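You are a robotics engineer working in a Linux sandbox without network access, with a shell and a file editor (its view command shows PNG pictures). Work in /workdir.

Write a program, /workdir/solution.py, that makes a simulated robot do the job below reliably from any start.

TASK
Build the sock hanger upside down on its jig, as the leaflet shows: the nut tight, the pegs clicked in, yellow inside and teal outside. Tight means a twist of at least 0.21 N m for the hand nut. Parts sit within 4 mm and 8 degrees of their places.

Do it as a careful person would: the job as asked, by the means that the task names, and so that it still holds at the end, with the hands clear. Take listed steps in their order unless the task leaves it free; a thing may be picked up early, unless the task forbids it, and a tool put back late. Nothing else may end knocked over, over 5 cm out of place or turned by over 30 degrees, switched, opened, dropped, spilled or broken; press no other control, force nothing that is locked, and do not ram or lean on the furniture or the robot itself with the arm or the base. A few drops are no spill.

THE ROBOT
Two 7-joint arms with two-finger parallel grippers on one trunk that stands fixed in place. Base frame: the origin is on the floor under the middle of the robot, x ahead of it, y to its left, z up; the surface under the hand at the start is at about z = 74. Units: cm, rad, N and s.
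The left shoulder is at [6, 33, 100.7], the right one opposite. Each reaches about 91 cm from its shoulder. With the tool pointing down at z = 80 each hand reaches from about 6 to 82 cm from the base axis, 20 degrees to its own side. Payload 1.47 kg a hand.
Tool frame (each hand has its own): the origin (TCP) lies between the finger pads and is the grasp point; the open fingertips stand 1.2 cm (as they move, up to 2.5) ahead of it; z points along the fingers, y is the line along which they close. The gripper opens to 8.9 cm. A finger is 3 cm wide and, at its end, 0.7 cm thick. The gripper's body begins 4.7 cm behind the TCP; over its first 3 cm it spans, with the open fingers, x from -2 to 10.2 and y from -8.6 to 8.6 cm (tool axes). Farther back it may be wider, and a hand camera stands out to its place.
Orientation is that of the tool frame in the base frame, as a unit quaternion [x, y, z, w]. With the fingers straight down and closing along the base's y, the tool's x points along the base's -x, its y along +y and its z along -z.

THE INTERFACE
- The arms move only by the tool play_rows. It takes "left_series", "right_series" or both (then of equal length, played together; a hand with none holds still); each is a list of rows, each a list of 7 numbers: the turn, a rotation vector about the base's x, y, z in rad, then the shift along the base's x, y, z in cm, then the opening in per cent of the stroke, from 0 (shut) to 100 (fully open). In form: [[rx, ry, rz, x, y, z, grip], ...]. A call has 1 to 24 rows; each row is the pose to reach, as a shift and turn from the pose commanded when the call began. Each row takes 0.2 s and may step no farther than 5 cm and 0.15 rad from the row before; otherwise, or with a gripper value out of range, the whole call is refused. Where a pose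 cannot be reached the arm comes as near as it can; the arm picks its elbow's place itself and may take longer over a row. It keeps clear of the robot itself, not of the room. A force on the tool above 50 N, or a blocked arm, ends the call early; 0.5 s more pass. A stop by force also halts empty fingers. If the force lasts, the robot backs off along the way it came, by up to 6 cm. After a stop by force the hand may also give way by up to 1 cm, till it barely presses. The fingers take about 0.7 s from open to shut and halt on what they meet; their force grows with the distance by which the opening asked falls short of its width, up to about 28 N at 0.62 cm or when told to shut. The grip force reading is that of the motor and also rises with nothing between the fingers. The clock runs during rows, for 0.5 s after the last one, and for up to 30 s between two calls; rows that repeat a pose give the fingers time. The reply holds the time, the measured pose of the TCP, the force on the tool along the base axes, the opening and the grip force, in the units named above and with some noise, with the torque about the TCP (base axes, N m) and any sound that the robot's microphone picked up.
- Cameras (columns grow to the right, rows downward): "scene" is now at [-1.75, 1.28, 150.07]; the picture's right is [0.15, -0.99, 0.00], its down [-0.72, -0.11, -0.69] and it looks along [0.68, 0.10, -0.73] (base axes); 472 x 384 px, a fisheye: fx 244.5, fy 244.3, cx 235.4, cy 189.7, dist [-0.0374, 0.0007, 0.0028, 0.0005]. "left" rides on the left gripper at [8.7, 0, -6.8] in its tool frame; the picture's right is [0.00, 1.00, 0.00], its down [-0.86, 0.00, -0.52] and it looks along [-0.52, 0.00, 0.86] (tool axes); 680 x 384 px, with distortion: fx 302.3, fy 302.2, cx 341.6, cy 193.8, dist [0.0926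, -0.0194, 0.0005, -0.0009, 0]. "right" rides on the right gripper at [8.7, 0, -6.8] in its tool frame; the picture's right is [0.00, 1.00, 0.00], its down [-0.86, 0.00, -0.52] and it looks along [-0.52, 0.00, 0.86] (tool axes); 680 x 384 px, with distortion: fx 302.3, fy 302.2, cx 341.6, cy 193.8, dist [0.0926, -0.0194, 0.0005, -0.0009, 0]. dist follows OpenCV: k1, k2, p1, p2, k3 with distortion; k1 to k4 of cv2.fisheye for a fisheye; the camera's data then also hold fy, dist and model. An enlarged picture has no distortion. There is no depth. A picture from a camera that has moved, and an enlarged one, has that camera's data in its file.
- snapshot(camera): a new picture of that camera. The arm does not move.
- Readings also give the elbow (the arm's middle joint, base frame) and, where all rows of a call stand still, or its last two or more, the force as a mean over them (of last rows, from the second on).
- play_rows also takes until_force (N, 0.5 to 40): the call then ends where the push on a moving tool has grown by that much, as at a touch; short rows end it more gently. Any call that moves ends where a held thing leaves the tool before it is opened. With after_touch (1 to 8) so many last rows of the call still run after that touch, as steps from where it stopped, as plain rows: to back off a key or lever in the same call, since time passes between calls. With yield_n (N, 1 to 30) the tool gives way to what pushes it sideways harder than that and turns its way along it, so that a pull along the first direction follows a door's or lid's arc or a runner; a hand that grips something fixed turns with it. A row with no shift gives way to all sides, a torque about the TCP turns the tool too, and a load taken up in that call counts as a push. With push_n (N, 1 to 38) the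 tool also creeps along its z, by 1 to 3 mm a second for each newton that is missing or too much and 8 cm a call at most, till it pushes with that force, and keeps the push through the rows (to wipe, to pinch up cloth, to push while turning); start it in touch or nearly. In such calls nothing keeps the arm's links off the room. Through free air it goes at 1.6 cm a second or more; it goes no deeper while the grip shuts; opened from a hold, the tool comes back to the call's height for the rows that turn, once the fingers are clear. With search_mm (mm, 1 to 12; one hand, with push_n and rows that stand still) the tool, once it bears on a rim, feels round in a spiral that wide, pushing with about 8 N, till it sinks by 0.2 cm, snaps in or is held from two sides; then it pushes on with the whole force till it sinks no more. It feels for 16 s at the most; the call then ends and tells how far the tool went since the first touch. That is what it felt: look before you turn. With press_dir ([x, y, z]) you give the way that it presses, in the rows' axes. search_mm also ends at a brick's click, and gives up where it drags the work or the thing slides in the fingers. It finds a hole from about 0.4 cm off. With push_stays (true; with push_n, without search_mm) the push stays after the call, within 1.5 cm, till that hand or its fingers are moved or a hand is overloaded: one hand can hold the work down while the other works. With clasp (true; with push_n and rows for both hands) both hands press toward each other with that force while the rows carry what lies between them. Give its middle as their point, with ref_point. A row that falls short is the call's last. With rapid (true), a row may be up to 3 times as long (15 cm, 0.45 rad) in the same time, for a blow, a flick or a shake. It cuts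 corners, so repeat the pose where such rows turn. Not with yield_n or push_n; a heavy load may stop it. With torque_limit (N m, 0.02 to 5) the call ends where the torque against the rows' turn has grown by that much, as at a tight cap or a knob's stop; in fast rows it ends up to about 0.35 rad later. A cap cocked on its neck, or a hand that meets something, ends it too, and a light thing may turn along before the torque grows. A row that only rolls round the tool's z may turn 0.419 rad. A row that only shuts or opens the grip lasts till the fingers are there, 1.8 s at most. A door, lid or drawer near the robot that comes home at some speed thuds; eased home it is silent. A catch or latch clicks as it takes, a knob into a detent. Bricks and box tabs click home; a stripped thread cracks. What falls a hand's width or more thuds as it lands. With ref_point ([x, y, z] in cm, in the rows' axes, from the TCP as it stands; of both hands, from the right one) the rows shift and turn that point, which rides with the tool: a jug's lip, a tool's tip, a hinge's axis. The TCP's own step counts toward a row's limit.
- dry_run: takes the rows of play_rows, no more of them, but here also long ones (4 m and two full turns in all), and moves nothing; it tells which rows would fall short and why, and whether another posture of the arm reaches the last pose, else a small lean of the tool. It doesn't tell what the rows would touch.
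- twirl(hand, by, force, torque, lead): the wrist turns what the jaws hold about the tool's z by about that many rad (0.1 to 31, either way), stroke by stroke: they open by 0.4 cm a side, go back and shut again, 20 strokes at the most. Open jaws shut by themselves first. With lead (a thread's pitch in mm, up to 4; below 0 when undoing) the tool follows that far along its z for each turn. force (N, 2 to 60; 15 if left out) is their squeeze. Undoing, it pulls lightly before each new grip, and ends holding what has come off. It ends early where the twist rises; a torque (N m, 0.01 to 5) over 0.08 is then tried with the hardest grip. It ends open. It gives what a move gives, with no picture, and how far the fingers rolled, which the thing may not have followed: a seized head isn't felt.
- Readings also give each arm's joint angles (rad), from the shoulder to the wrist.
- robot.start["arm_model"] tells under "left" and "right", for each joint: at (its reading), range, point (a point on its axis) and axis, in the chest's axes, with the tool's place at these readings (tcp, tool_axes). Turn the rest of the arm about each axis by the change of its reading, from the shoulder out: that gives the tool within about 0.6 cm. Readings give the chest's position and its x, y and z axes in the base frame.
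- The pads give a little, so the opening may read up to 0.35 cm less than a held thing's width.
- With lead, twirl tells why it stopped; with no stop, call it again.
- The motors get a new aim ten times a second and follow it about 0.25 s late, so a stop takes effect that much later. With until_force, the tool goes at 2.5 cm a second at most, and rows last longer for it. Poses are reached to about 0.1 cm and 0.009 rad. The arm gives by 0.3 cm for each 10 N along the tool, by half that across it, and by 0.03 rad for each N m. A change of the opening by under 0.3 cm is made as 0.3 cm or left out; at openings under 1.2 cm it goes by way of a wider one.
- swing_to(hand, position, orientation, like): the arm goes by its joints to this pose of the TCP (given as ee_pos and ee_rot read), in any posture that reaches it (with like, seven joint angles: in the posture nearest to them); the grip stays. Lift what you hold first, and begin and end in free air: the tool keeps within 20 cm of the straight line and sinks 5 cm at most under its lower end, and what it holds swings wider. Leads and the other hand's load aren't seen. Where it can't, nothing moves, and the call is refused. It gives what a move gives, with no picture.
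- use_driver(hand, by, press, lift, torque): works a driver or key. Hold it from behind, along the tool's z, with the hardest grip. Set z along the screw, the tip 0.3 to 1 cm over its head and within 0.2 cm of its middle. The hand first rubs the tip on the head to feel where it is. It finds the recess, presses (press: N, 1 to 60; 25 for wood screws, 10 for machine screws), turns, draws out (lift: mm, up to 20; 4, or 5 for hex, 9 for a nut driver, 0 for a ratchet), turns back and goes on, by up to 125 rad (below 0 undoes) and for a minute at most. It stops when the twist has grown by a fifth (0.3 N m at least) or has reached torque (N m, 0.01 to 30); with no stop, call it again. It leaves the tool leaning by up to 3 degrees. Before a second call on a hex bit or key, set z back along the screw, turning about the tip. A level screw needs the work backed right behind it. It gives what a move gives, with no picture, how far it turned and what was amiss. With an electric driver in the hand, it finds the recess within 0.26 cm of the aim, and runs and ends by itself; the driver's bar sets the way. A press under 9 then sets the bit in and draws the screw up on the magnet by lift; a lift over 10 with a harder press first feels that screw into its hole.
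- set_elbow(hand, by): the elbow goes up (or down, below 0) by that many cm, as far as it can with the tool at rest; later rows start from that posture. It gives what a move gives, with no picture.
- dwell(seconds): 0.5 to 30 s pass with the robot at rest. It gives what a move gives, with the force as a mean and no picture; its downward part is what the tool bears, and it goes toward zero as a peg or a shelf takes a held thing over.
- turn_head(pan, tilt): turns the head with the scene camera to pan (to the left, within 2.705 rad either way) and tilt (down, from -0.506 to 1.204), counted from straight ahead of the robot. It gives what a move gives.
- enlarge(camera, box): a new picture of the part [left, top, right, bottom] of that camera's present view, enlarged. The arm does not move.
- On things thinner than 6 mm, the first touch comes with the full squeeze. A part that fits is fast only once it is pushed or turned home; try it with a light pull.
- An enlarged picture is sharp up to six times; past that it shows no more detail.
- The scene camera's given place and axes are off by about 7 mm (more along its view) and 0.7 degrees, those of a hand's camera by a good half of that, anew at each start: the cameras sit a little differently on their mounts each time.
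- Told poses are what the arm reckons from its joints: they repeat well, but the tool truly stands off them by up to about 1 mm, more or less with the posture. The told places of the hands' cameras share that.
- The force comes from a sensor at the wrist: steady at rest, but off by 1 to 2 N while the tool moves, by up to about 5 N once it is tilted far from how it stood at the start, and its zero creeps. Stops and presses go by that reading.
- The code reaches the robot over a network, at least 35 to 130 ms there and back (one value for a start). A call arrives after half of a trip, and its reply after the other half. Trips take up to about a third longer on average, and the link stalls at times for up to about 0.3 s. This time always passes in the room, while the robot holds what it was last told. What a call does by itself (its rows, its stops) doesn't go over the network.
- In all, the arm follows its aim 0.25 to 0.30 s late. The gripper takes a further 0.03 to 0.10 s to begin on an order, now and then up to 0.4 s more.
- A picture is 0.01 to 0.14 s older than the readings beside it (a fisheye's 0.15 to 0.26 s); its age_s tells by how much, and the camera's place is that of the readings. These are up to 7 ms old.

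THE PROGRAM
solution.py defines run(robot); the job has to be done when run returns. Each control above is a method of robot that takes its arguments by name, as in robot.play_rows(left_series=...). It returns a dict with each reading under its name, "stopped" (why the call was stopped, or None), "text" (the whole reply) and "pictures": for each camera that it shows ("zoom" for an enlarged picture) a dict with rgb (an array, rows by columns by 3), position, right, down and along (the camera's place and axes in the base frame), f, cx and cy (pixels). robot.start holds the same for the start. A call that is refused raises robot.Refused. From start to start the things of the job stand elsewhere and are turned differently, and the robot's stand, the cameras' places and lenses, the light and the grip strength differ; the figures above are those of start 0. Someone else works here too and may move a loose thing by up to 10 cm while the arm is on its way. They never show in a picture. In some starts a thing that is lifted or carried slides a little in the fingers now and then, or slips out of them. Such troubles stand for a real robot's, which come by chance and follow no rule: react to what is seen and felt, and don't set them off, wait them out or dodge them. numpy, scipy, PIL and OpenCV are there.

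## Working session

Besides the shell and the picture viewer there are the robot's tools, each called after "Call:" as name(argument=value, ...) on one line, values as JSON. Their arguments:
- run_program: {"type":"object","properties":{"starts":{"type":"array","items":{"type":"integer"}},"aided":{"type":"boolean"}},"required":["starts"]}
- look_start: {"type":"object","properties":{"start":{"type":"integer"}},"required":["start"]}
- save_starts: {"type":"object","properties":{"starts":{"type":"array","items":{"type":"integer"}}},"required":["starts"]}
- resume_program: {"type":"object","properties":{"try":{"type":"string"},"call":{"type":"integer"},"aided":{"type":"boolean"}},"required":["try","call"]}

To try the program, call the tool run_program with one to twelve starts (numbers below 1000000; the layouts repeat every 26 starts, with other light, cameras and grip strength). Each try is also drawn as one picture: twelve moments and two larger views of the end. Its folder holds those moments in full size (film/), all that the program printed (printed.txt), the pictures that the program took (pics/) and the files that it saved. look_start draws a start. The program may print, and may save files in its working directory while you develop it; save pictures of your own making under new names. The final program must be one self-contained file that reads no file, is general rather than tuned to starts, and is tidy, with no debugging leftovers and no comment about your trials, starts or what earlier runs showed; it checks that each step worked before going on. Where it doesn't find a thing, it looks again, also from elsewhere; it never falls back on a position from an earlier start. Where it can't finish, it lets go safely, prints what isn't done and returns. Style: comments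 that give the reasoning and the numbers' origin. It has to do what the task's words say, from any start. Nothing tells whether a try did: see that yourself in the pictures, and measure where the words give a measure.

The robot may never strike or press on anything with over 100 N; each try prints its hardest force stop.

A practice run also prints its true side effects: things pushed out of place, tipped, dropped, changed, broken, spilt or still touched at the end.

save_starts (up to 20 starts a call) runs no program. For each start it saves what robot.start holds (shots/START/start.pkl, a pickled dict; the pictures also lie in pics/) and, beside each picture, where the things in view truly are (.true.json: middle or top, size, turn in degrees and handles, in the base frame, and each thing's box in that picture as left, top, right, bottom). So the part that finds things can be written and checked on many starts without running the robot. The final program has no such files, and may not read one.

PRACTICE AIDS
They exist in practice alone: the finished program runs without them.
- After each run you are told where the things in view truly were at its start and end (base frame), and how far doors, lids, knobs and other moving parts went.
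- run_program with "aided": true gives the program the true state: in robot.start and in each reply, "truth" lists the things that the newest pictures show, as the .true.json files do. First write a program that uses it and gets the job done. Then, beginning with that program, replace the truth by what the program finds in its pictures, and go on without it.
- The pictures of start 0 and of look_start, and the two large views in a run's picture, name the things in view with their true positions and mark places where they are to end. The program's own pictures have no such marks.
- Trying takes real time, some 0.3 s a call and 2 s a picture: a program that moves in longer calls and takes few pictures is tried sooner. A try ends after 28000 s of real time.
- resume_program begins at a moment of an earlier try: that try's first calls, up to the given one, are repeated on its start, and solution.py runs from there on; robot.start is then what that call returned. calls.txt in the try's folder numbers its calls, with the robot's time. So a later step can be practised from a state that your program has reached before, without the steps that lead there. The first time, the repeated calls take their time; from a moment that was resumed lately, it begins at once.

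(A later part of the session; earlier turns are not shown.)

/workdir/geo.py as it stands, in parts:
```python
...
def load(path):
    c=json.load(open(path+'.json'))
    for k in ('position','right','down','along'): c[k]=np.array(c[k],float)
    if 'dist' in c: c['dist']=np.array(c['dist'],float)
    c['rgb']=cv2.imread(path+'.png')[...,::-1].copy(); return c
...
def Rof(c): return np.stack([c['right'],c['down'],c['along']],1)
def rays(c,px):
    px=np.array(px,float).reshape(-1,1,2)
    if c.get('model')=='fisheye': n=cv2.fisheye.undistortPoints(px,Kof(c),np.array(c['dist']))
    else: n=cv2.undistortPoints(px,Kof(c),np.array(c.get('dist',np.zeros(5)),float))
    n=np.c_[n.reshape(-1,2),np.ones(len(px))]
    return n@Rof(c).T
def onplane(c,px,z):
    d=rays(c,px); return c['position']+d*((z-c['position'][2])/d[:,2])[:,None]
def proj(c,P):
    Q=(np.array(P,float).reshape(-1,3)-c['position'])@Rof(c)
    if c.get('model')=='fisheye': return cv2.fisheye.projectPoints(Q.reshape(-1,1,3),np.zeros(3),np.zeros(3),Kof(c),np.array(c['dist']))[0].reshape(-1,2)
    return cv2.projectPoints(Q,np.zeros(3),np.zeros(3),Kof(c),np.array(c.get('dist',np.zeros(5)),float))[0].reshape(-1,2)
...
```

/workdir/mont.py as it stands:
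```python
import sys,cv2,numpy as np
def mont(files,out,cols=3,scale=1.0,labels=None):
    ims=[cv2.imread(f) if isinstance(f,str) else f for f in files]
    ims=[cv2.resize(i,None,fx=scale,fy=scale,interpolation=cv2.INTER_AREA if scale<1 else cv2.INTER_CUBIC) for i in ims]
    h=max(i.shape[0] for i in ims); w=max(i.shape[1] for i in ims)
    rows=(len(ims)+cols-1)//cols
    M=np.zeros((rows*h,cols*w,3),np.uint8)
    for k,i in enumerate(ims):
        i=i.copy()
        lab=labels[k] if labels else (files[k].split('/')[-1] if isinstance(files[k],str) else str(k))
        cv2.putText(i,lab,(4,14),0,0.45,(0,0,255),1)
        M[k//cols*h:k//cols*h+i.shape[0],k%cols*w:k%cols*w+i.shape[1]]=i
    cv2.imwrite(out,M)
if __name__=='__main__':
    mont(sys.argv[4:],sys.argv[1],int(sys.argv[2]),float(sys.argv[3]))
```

View /workdir/my/m.png

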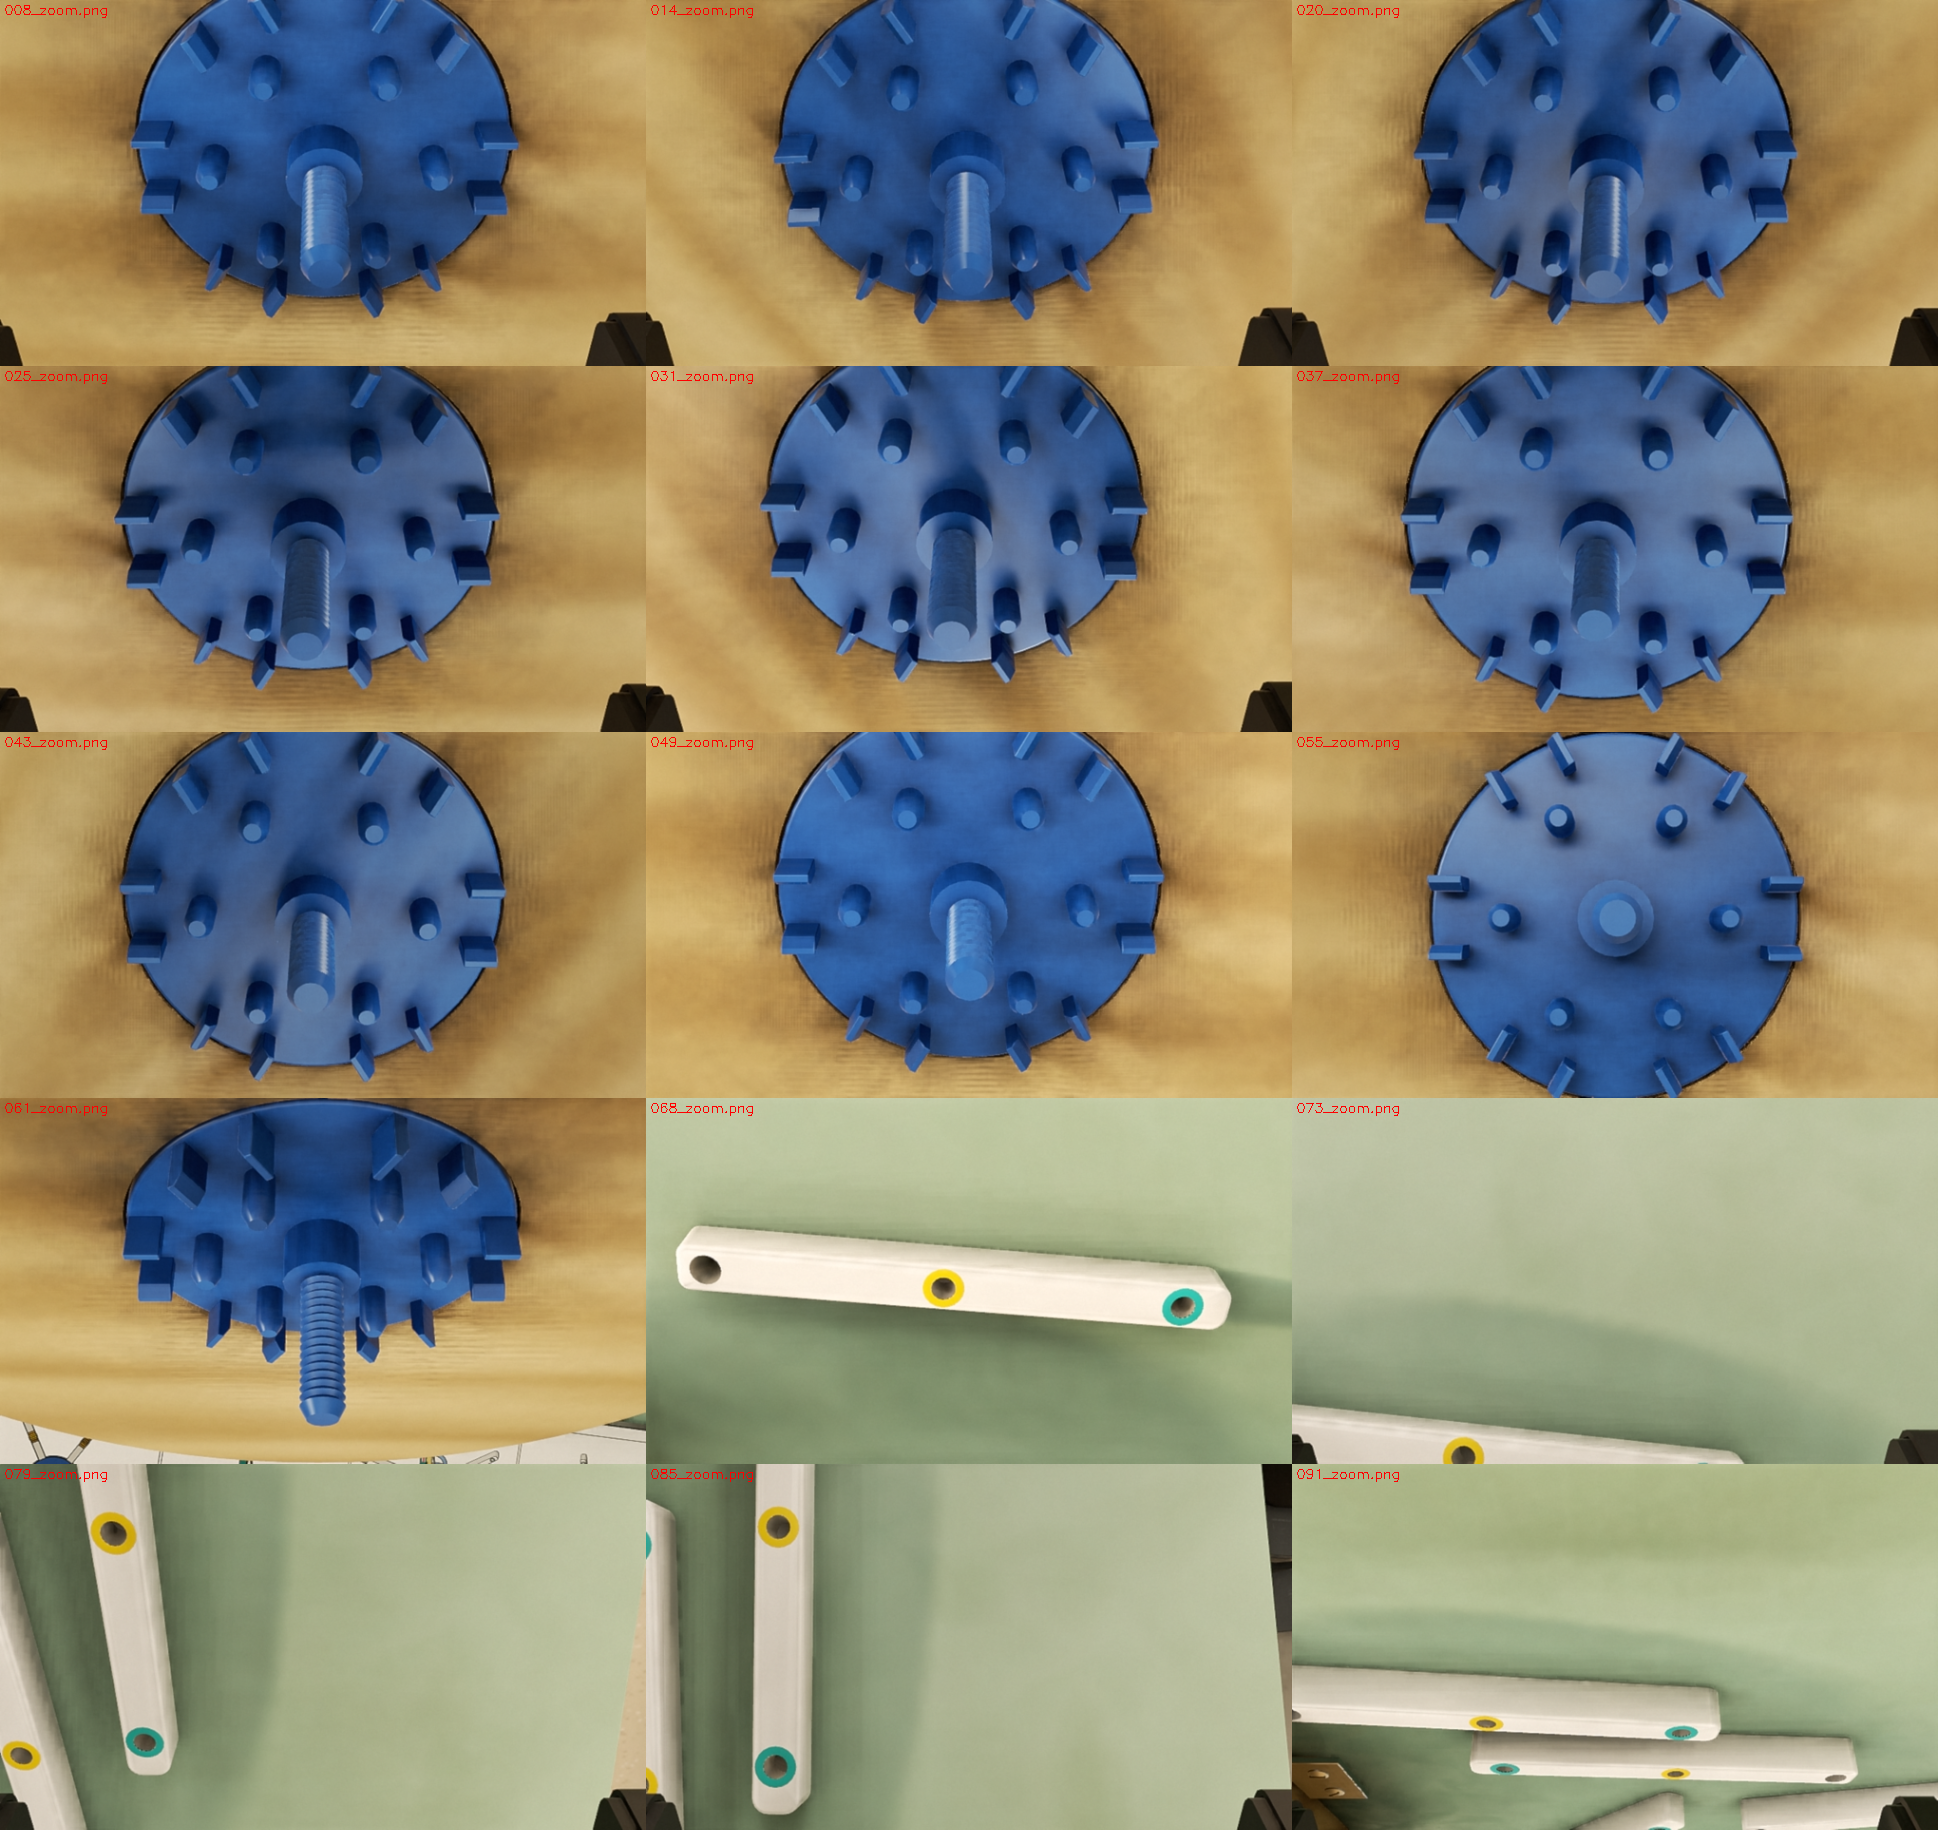

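View /workdir/my/m2.png

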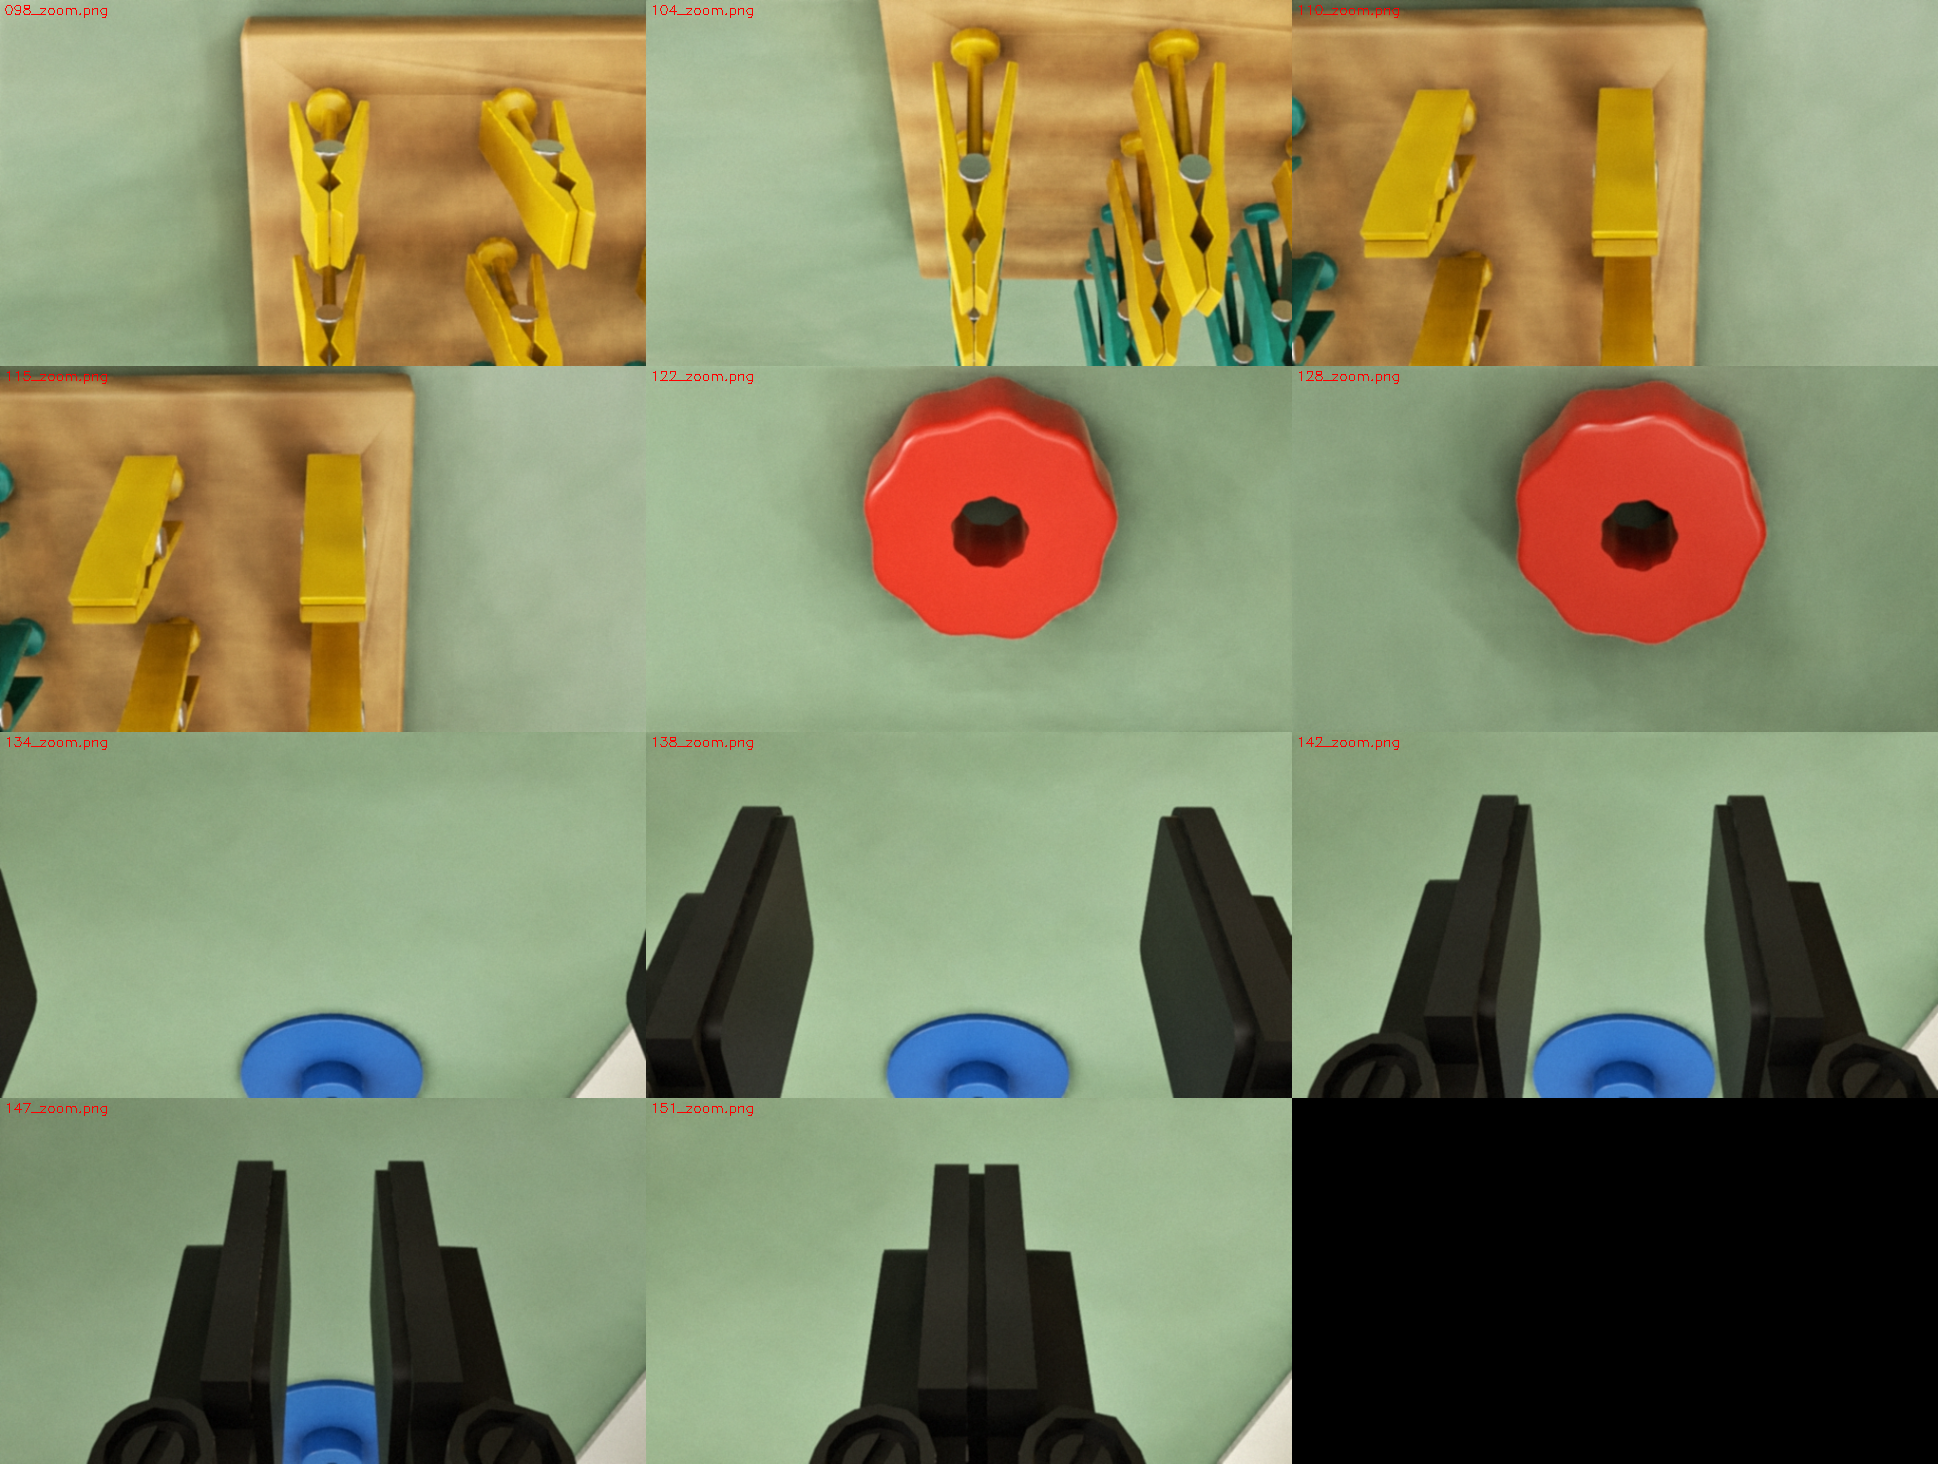

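```bash
cd /workdir; cat > t.py <<'E'
from geo import *
from scipy.spatial.transform import Rotation as Rot
log=pickle.load(open('runs/005_start0/log1.pkl','rb'))
for i,l in enumerate(log):
    s=l['side']; c=l['c']; z=l['z']
    Rc=Rof(c); 
    print(i,s,l['p'],np.round(l['r'][s+'_joint angles'],2),np.round(l['R'].T@(c['position']-l['p']),3),np.round(Rot.from_matrix(l['R'].T@Rc).as_rotvec(degrees=True),3), l['r'][s+'_grip_width'], z['f'],z['cx'],z['cy'],z['rgb'].shape)
print(log[0]['r']['text']); print(log[0]['c']['position'],log[0]['c']['right'],log[0]['r']['left_ee_rot'])
E
python3 t.py; python3 -c "
from mont import *
import pickle
log=pickle.load(open('runs/005_start0/log1.pkl','rb'))
mont([log[i]['c']['rgb'][...,::-1].copy() for i in (0,3,5,8,9,15,16,18,21)],'my/m.png',3,0.95)"
```

```text
0 left [51.01 -1.35 90.03] [ 0.94  0.4  -0.34  1.74  0.16  1.03 -2.59] [ 8.68  -0.157 -6.839] [-24.447 -24.276  87.624] 8.89 754.8 332.8 181.0 (385, 680, 3)
1 left [50.99 -1.36 90.01] [ 1.07  0.43 -0.49  1.73  0.22  1.04 -1.64] [ 8.816 -0.049 -6.863] [-24.472 -24.301  87.61 ] 8.89 759.9 338.8 174.6 (385, 680, 3)
2 left [51.03 -1.34 90.03] [ 1.21  0.46 -0.66  1.73  0.32  1.06 -0.61] [ 8.816  0.104 -6.809] [-24.521 -24.419  87.523] 8.89 755.2 346.2 175.9 (385, 680, 3)
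3 left [51.01 -1.29 90.03] [ 1.36  0.54 -0.86  1.72  0.45  1.1   0.35] [ 8.615  0.191 -6.825] [-24.437 -24.558  87.554] 8.89 750.2 348.5 187.1 (385, 680, 3)
4 left [51.04 -1.33 89.94] [ 1.48  0.63 -1.04  1.71  0.59  1.15  1.34] [ 8.485  0.061 -6.854] [-24.363 -24.41   87.549] 8.89 745.4 344.9 185.9 (385, 680, 3)
5 left [51.   -1.31 96.01] [ 1.38  0.48 -0.91  1.62  0.39  1.24  0.4 ] [ 8.6    0.16  -6.861] [-24.408 -24.413  87.624] 8.89 1002.0 346.7 328.0 (385, 680, 3)
6 left [50.99 -1.31 95.93] [ 1.25  0.41 -0.73  1.63  0.29  1.2  -0.57] [ 8.79   0.112 -6.859] [-24.386 -24.395  87.528] 8.89 992.6 346.6 318.4 (385, 680, 3)
7 left [51.01 -1.33 96.  ] [ 0.96  0.35 -0.37  1.63  0.14  1.19 -2.58] [ 8.697 -0.174 -6.876] [-24.439 -24.31   87.599] 8.89 1001.3 333.5 321.2 (385, 680, 3)
8 left [55.64 -1.26 90.93] [ 0.54  1.18 -0.23  0.37  0.44  2.03 -2.62] [ 8.759 -0.21  -6.846] [-24.419 -24.267  87.546] 8.89 829.4 333.3 244.6 (385, 680, 3)
9 left [46.25 -1.31 90.85] [ 1.46  0.11 -0.69  2.24 -0.57  0.53 -1.89] [ 8.649 -0.171 -6.86 ] [-24.404 -24.263  87.668] 8.89 852.9 334.6 215.5 (385, 680, 3)
10 left [38.63 21.5  87.41] [ 1.23 -0.42 -0.88  2.6  -0.44  0.88 -2.46] [ 8.7   -0.188 -6.862] [-24.384 -24.33   87.55 ] 8.89 894.1 337.3 292.6 (385, 680, 3)
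11 left [42.75 21.59 82.31] [ 0.52  0.36 -0.3   2.03  0.22  1.31 -3.05] [ 8.743 -0.173 -6.834] [-24.358 -24.304  87.573] 8.89 745.7 337.6 202.9 (385, 680, 3)
12 left [38.61 21.45 83.39] [ 0.55 -0.18 -0.22  2.66 -0.07  0.66 -1.27] [ 8.832  0.048 -6.855] [-24.329 -24.356  87.668] 8.89 740.5 342.4 196.8 (385, 680, 3)
13 left [38.99 25.6  82.21] [ 0.61 -0.1  -0.66  2.64  0.69  0.79 -2.25] [ 8.835e+00  2.000e-03 -6.751e+00] [-24.499 -24.367  87.502] 8.89 736.1 342.4 197.9 (385, 680, 3)
14 left [34.83 21.49 82.42] [-0.03 -0.47  0.39  3.11 -0.7  -0.   -2.08] [ 8.667 -0.169 -6.842] [-24.428 -24.4    87.6  ] 8.89 736.5 334.0 205.1 (385, 680, 3)
15 right [ 39.52 -26.16  89.07] [ 1.26 -0.62 -1.02  2.57 -0.62  1.02 -2.09] [ 8.687 -0.037 -6.824] [-24.377 -24.369  87.63 ] 8.89 913.5 338.6 257.5 (385, 680, 3)
16 right [ 34.15 -24.13  87.23] [ 0.94 -0.8  -0.46  3.04 -1.22  0.85 -1.38] [ 8.645 -0.05  -6.858] [-24.319 -24.449  87.633] 8.89 913.5 337.0 254.4 (385, 680, 3)
17 right [ 39.45 -26.05  89.13] [ 2.06 -2.01 -0.99  2.45 -1.43  2.28 -3.06] [ 8.728  0.018 -6.846] [-24.425 -24.334  87.592] 8.89 927.8 343.0 255.5 (385, 680, 3)
18 right [ 39.45 -26.05  89.13] [ 2.06 -2.01 -0.99  2.45 -1.43  2.28 -3.06] [ 8.728  0.018 -6.846] [-24.421 -24.334  87.591] 8.89 927.8 343.0 255.5 (385, 680, 3)
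19 right [ 63.18 -19.79  87.43] [ 2.47 -1.52 -1.33  1.57 -1.52  1.81 -2.23] [ 8.689 -0.025 -6.862] [-24.409 -24.302  87.625] 8.89 1601.3 343.0 378.6 (385, 680, 3)
20 right [ 63.19 -19.79  87.42] [ 2.47 -1.53 -1.32  1.57 -1.53  1.82 -3.06] [ 8.696  0.021 -6.856] [-24.417 -24.378  87.537] 8.89 1601.3 348.2 378.6 (385, 680, 3)
21 right [ 55.   -35.02  90.02] [ 1.97 -1.57 -1.22  1.95 -1.43  1.9  -2.34] [ 8.70e+00 -3.00e-03 -6.83e+00] [-24.344 -24.341  87.644] 8.89 794.2 340.0 -18.9 (385, 680, 3)
22 right [ 55.   -35.02  90.02] [ 1.97 -1.57 -1.22  1.95 -1.43  1.9  -2.34] [ 8.70e+00 -3.00e-03 -6.83e+00] [-24.342 -24.339  87.645] 5.28 794.2 340.0 -18.9 (385, 680, 3)
23 right [ 55.   -35.02  90.02] [ 1.97 -1.57 -1.22  1.95 -1.43  1.9  -2.34] [ 8.70e+00 -3.00e-03 -6.83e+00] [-24.342 -24.339  87.645] 2.68 794.2 340.0 -18.9 (385, 680, 3)
24 right [ 55.   -35.02  90.02] [ 1.97 -1.57 -1.22  1.95 -1.43  1.9  -2.34] [ 8.70e+00 -3.00e-03 -6.83e+00] [-24.342 -24.339  87.645] 1.28 794.2 340.0 -18.9 (385, 680, 3)
25 right [ 55.   -35.02  90.02] [ 1.97 -1.57 -1.22  1.95 -1.43  1.9  -2.34] [ 8.714e+00 -3.000e-03 -6.813e+00] [-24.431 -24.428  87.627] 0.0 794.2 340.0 -18.9 (385, 680, 3)
t: 8.0
left_ee_pos: [51.01, -1.35, 90.03]
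left_ee_rot: [0.0, 1.0, -0.002, 0.0]
left_contact_force: [0.1, -0.3, 0.4]
left_mean force: [0.07, -0.32, 0.4]
left_ft_torque: [0.06, 0.01, -0.01]
left_grip_width: 8.89
left_grasp_force: 0.0
left_joint angles: [0.944, 0.4, -0.339, 1.738, 0.155, 1.028, -2.592]
left_elbow: [16.8, 21.1, 125.8]
right_ee_pos: [39.99, -45.02, 105.01]
right_ee_rot: [0.0, 1.0, 0.0, 0.0]
right_contact_force: [0.1, -0.2, 0.0]
right_mean force: [-0.02, -0.2, 0.03]
right_ft_torque: [0.03, 0.02, 0.0]
right_grip_width: 8.89
right_grasp_force: 0.0
right_joint angles: [1.073, -0.927, -0.92, 2.14, -0.693, 1.656, -2.806]
right_elbow: [-0.61, -53.91, 120.79]
chest position: [0.01, -0.02, 100.71]
chest axes: [[1.0, 0.0, 0.0], [0.0, 1.0, 0.0], [0.0, 0.0, 1.0]]
head pan, tilt: [0.15, 0.815]
[42.33 -1.48 96.87] [ 1.e-04  1.e+00 -2.e-03] [0.0, 1.0, -0.002, 0.0]
```

View /workdir/my/m.png

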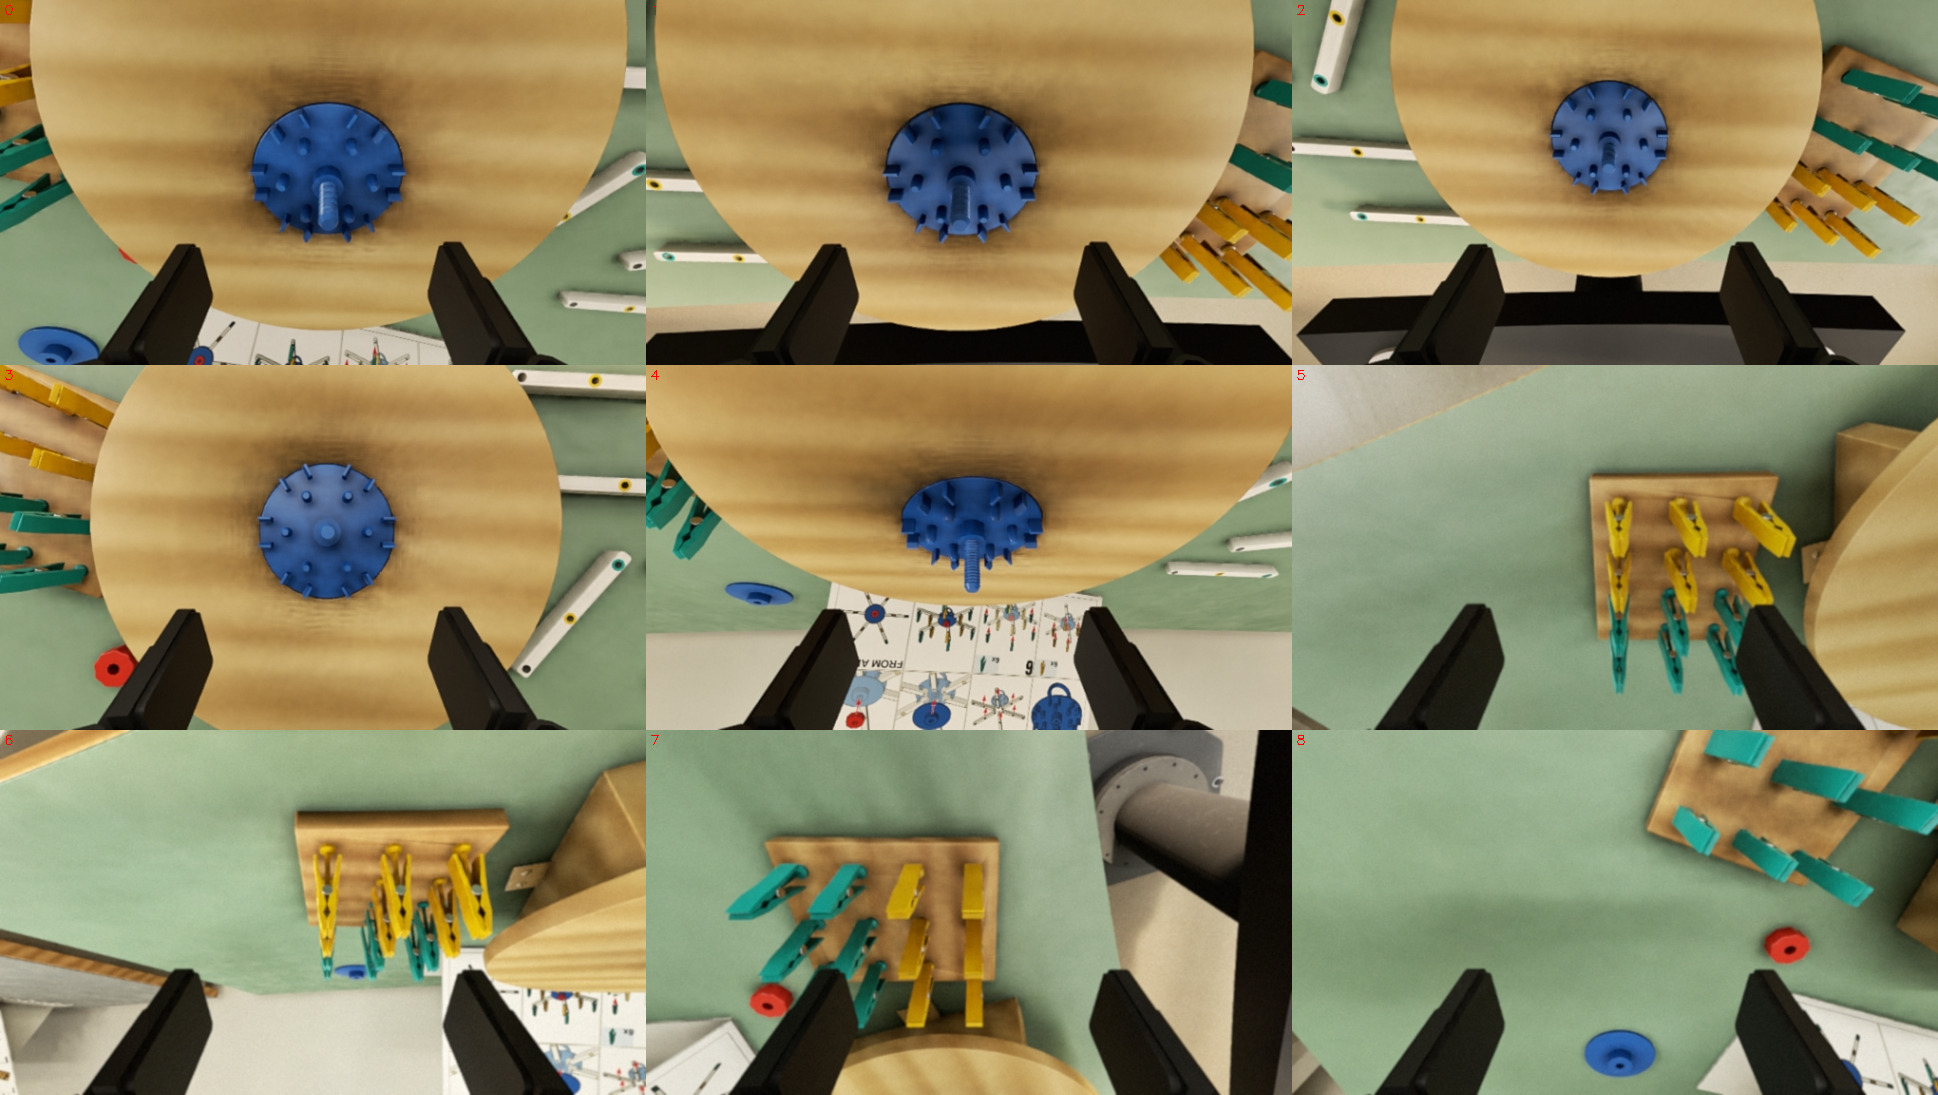

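```bash
cd /workdir; cat > cal1.py <<'E'
from geo import *
from scipy.spatial.transform import Rotation as Rot
from scipy.optimize import least_squares
from scipy.ndimage import map_coordinates, gaussian_filter1d
log=pickle.load(open('runs/005_start0/log1.pkl','rb'))
MR=np.array([[0,1,0],[-0.8559,0,-0.5171],[-0.5171,0,0.8559]]).T
MP=np.array([8.7,0,-6.84])
def cam(l,key,m):
    c=dict(l[key]); Rt=Rot.from_matrix(Rof(c)@MR.T).as_matrix()
    Rc=Rt@MR@Rot.from_rotvec(m[3:6]).as_matrix()
    c['position']=l['p']+Rt@(MP+m[:3]); c['right'],c['down'],c['along']=Rc.T
    if len(m)>6 : c['f']=c['f']*(1+m[6]); c['fy']=l[key].get('fy',l[key]['f'])*(1+m[6])
    return c
def circle_edges(c,C,r,sig,span,n=180):
    a=np.linspace(0,2*np.pi,n,endpoint=False); u=np.c_[np.cos(a),np.sin(a),0*a]
    p=proj(c,C+r*u); q=proj(c,C+(r+0.05)*u); t=proj(c,C+r*u+0.05*np.c_[-u[:,1],u[:,0],0*a])-p
    nn=np.c_[t[:,1],-t[:,0]]; nn/=np.linalg.norm(nn,axis=1)[:,None]; nn*=np.sign(((q-p)*nn).sum(1))[:,None]
    s=np.arange(-span,span+.01,0.25); P=p[:,None]+nn[:,None]*s[None,:,None]
    ok=(P[...,0].min(1)>1)&(P[...,0].max(1)<678)&(P[...,1].min(1)>1)&(P[...,1].max(1)<382)
    v=map_coordinates(sig,[P[...,1],P[...,0]],order=1); g=gaussian_filter1d(v,3,axis=1,order=1)*4
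    k=g.argmax(1); ok&=(k>0)&(k<len(s)-1); k=np.clip(k,1,len(s)-2); i=np.arange(n)
    d=0.5*(g[i,k-1]-g[i,k+1])/(g[i,k-1]-2*g[i,k]+g[i,k+1]-1e-9)
    ok&=g[i,k]>0.4*np.median(g[i,k][ok]) if ok.any() else ok
    return (p+nn*(s[k]+0.25*d)[:,None])[ok]
if __name__=='__main__':
  x=np.r_[51,-1.3,82,4.45,16,0.,np.zeros(6)]
  for it,span in enumerate((25,10,4,3)):
    obs=[]
    for l in log[:10]:
        for key in 'cz':
            c=cam(l,key,x[6:]); rgb=c['rgb'].astype(float)
            obs.append((l,key,0,circle_edges(c,x[:3],x[3],rgb[...,0],span*(2 if key=='z' else 1))))
            if key=='c': obs.append((l,key,1,circle_edges(c,x[:3]+[0,0,x[5]],x[4],rgb[...,1]-rgb[...,0],span)))
    def f(x,split=False):
        o=[np.linalg.norm(onplane(cam(l,key,x[6:]),e,x[2]+k*x[5])[:,:2]-x[:2],axis=1)-x[3+k] for l,key,k,e in obs if len(e)]
        return o if split else np.concatenate(o)
    x=least_squares(f,x,loss='cauchy',f_scale=0.2 if it==0 else 0.02).x
    print(np.round(x,4),np.median(abs(f(x))))
  print([round(np.median(abs(o)),3) for o in f(x,True)])
  print([round(np.median((o)),3) for o in f(x,True)])
  np.save('my/cal0.npy',x)
E
python3 cal1.py
```

```text
[ 5.09571e+01 -9.23700e-01  8.16500e+01  4.66510e+00  1.54324e+01
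  5.19000e-02  1.36400e-01  8.63000e-02 -3.40100e-01  5.00000e-03
  8.20000e-03 -4.80000e-03] 0.03730618157261745
[ 5.09596e+01 -9.26900e-01  8.15513e+01  4.69540e+00  1.54820e+01
  1.05300e-01  1.82400e-01  7.03000e-02 -3.52900e-01  5.30000e-03
  9.00000e-03 -5.20000e-03] 0.03030502680173841
[ 5.09599e+01 -9.27200e-01  8.15407e+01  4.69400e+00  1.54909e+01
  9.61000e-02  1.76100e-01  7.62000e-02 -3.40900e-01  5.60000e-03
  8.70000e-03 -4.70000e-03] 0.02734855923368018
[ 5.09597e+01 -9.26900e-01  8.15388e+01  4.69740e+00  1.54899e+01
  1.06000e-01  1.87100e-01  7.35000e-02 -3.48600e-01  5.30000e-03
  8.90000e-03 -5.00000e-03] 0.025970634166046835
[np.float64(0.043), np.float64(0.069), np.float64(0.019), np.float64(0.043), np.float64(0.06), np.float64(0.024), np.float64(0.016), np.float64(0.029), np.float64(0.008), np.float64(0.019), np.float64(0.049), np.float64(0.013), np.float64(0.014), np.float64(0.07), np.float64(0.009), np.float64(0.023), np.float64(0.043), np.float64(0.01), np.float64(0.017), np.float64(0.027), np.float64(0.011), np.float64(0.026), np.float64(0.072), np.float64(0.033), np.float64(0.028), np.float64(0.058), np.float64(0.051), np.float64(0.058), np.float64(0.026), np.float64(0.065)]
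[np.float64(-0.02), np.float64(-0.048), np.float64(0.002), np.float64(-0.002), np.float64(-0.06), np.float64(-0.013), np.float64(0.01), np.float64(0.003), np.float64(0.005), np.float64(0.009), np.float64(0.039), np.float64(0.007), np.float64(0.001), np.float64(-0.064), np.float64(-0.005), np.float64(0.011), np.float64(0.012), np.float64(-0.004), np.float64(0.001), np.float64(-0.0), np.float64(-0.004), np.float64(-0.01), np.float64(-0.07), np.float64(-0.017), np.float64(-0.019), np.float64(0.043), np.float64(-0.012), np.float64(-0.012), np.float64(-0.0), np.float64(-0.003)]
```

```bash
cd /workdir; cat > t.py <<'E'
from cal1 import *
for i in (0,5,8,10,15,16,19,22):
    l=log[i]; c=l['c']; z=l['z']
    v,u=np.mgrid[:385,:680]
    d=rays(z,np.c_[u.ravel(),v.ravel()])
    p=proj(c,c['position']+d).reshape(385,680,2).astype(np.float32)
    a=cv2.remap(c['rgb'],p,None,cv2.INTER_CUBIC).astype(np.float32).mean(2)
    b=cv2.GaussianBlur(z['rgb'].astype(np.float32).mean(2),(0,0),z['f']/302*0.6)
    W=np.eye(2,3,dtype=np.float32)
    cc,W=cv2.findTransformECC(a,b,W,cv2.MOTION_AFFINE,(3,100,1e-7),None,1)
    print(i,z['f'],round(cc,4),W[:,:2].ravel().round(4),(W@[340,192,1]-[340,192]).round(2), np.abs(Rof(c)-Rof(z)).max(),z['position']-c['position'])
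x=np.load('my/cal0.npy')
from mont import mont
ims=[]
for i in (0,3,8,9):
    l=log[i]; c=cam(l,'z',x[6:]); im=cv2.resize(c['rgb'][...,::-1],None,fx=1.4,fy=1.4)
    a=np.linspace(0,2*np.pi,100)
    for p in proj(c,x[:3]+x[3]*np.c_[np.cos(a),np.sin(a),0*a]): cv2.circle(im,tuple(np.round((p+.5)*1.4-.5).astype(int)),1,(0,0,255),-1)
    ims.append(im)
mont(ims,'my/m.png',2)
E
python3 t.py
```

```text
0 754.8 0.986 [ 9.993e-01 -1.400e-03  4.000e-04  9.996e-01] [0.65 0.35] 9.999999999998899e-05 [0. 0. 0.]
5 1002.0 0.9766 [ 1.0003e+00 -2.0000e-04 -7.0000e-04  9.9860e-01] [0.51 0.06] 9.999999999999983e-05 [0. 0. 0.]
8 829.4 0.9784 [ 1.0009e+00  3.0000e-04 -2.0000e-04  1.0005e+00] [1.   0.89] 0.0 [0. 0. 0.]
10 894.1 0.9903 [9.951e-01 4.400e-02 9.000e-04 9.931e-01] [0.54 0.56] 9.999999999999983e-05 [0.01 0.   0.  ]
15 913.5 0.9735 [ 1.0013 -0.0048  0.      1.0015] [1.34 0.9 ] 9.999999999998899e-05 [0. 0. 0.]
16 913.5 0.9764 [ 1.0003e+00 -3.0000e-04  1.5000e-03  1.0014e+00] [0.74 0.36] 0.0001000000000000445 [0. 0. 0.]
19 1601.3 0.9872 [ 0.9691 -0.0085  0.0029  0.9884] [1.23 0.47] 0.00010000000000000005 [0. 0. 0.]
22 794.2 0.9975 [ 9.990e-01 -4.000e-04  1.000e-04  9.993e-01] [ 0.61 -0.03] 0.0 [0. 0. 0.]
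```

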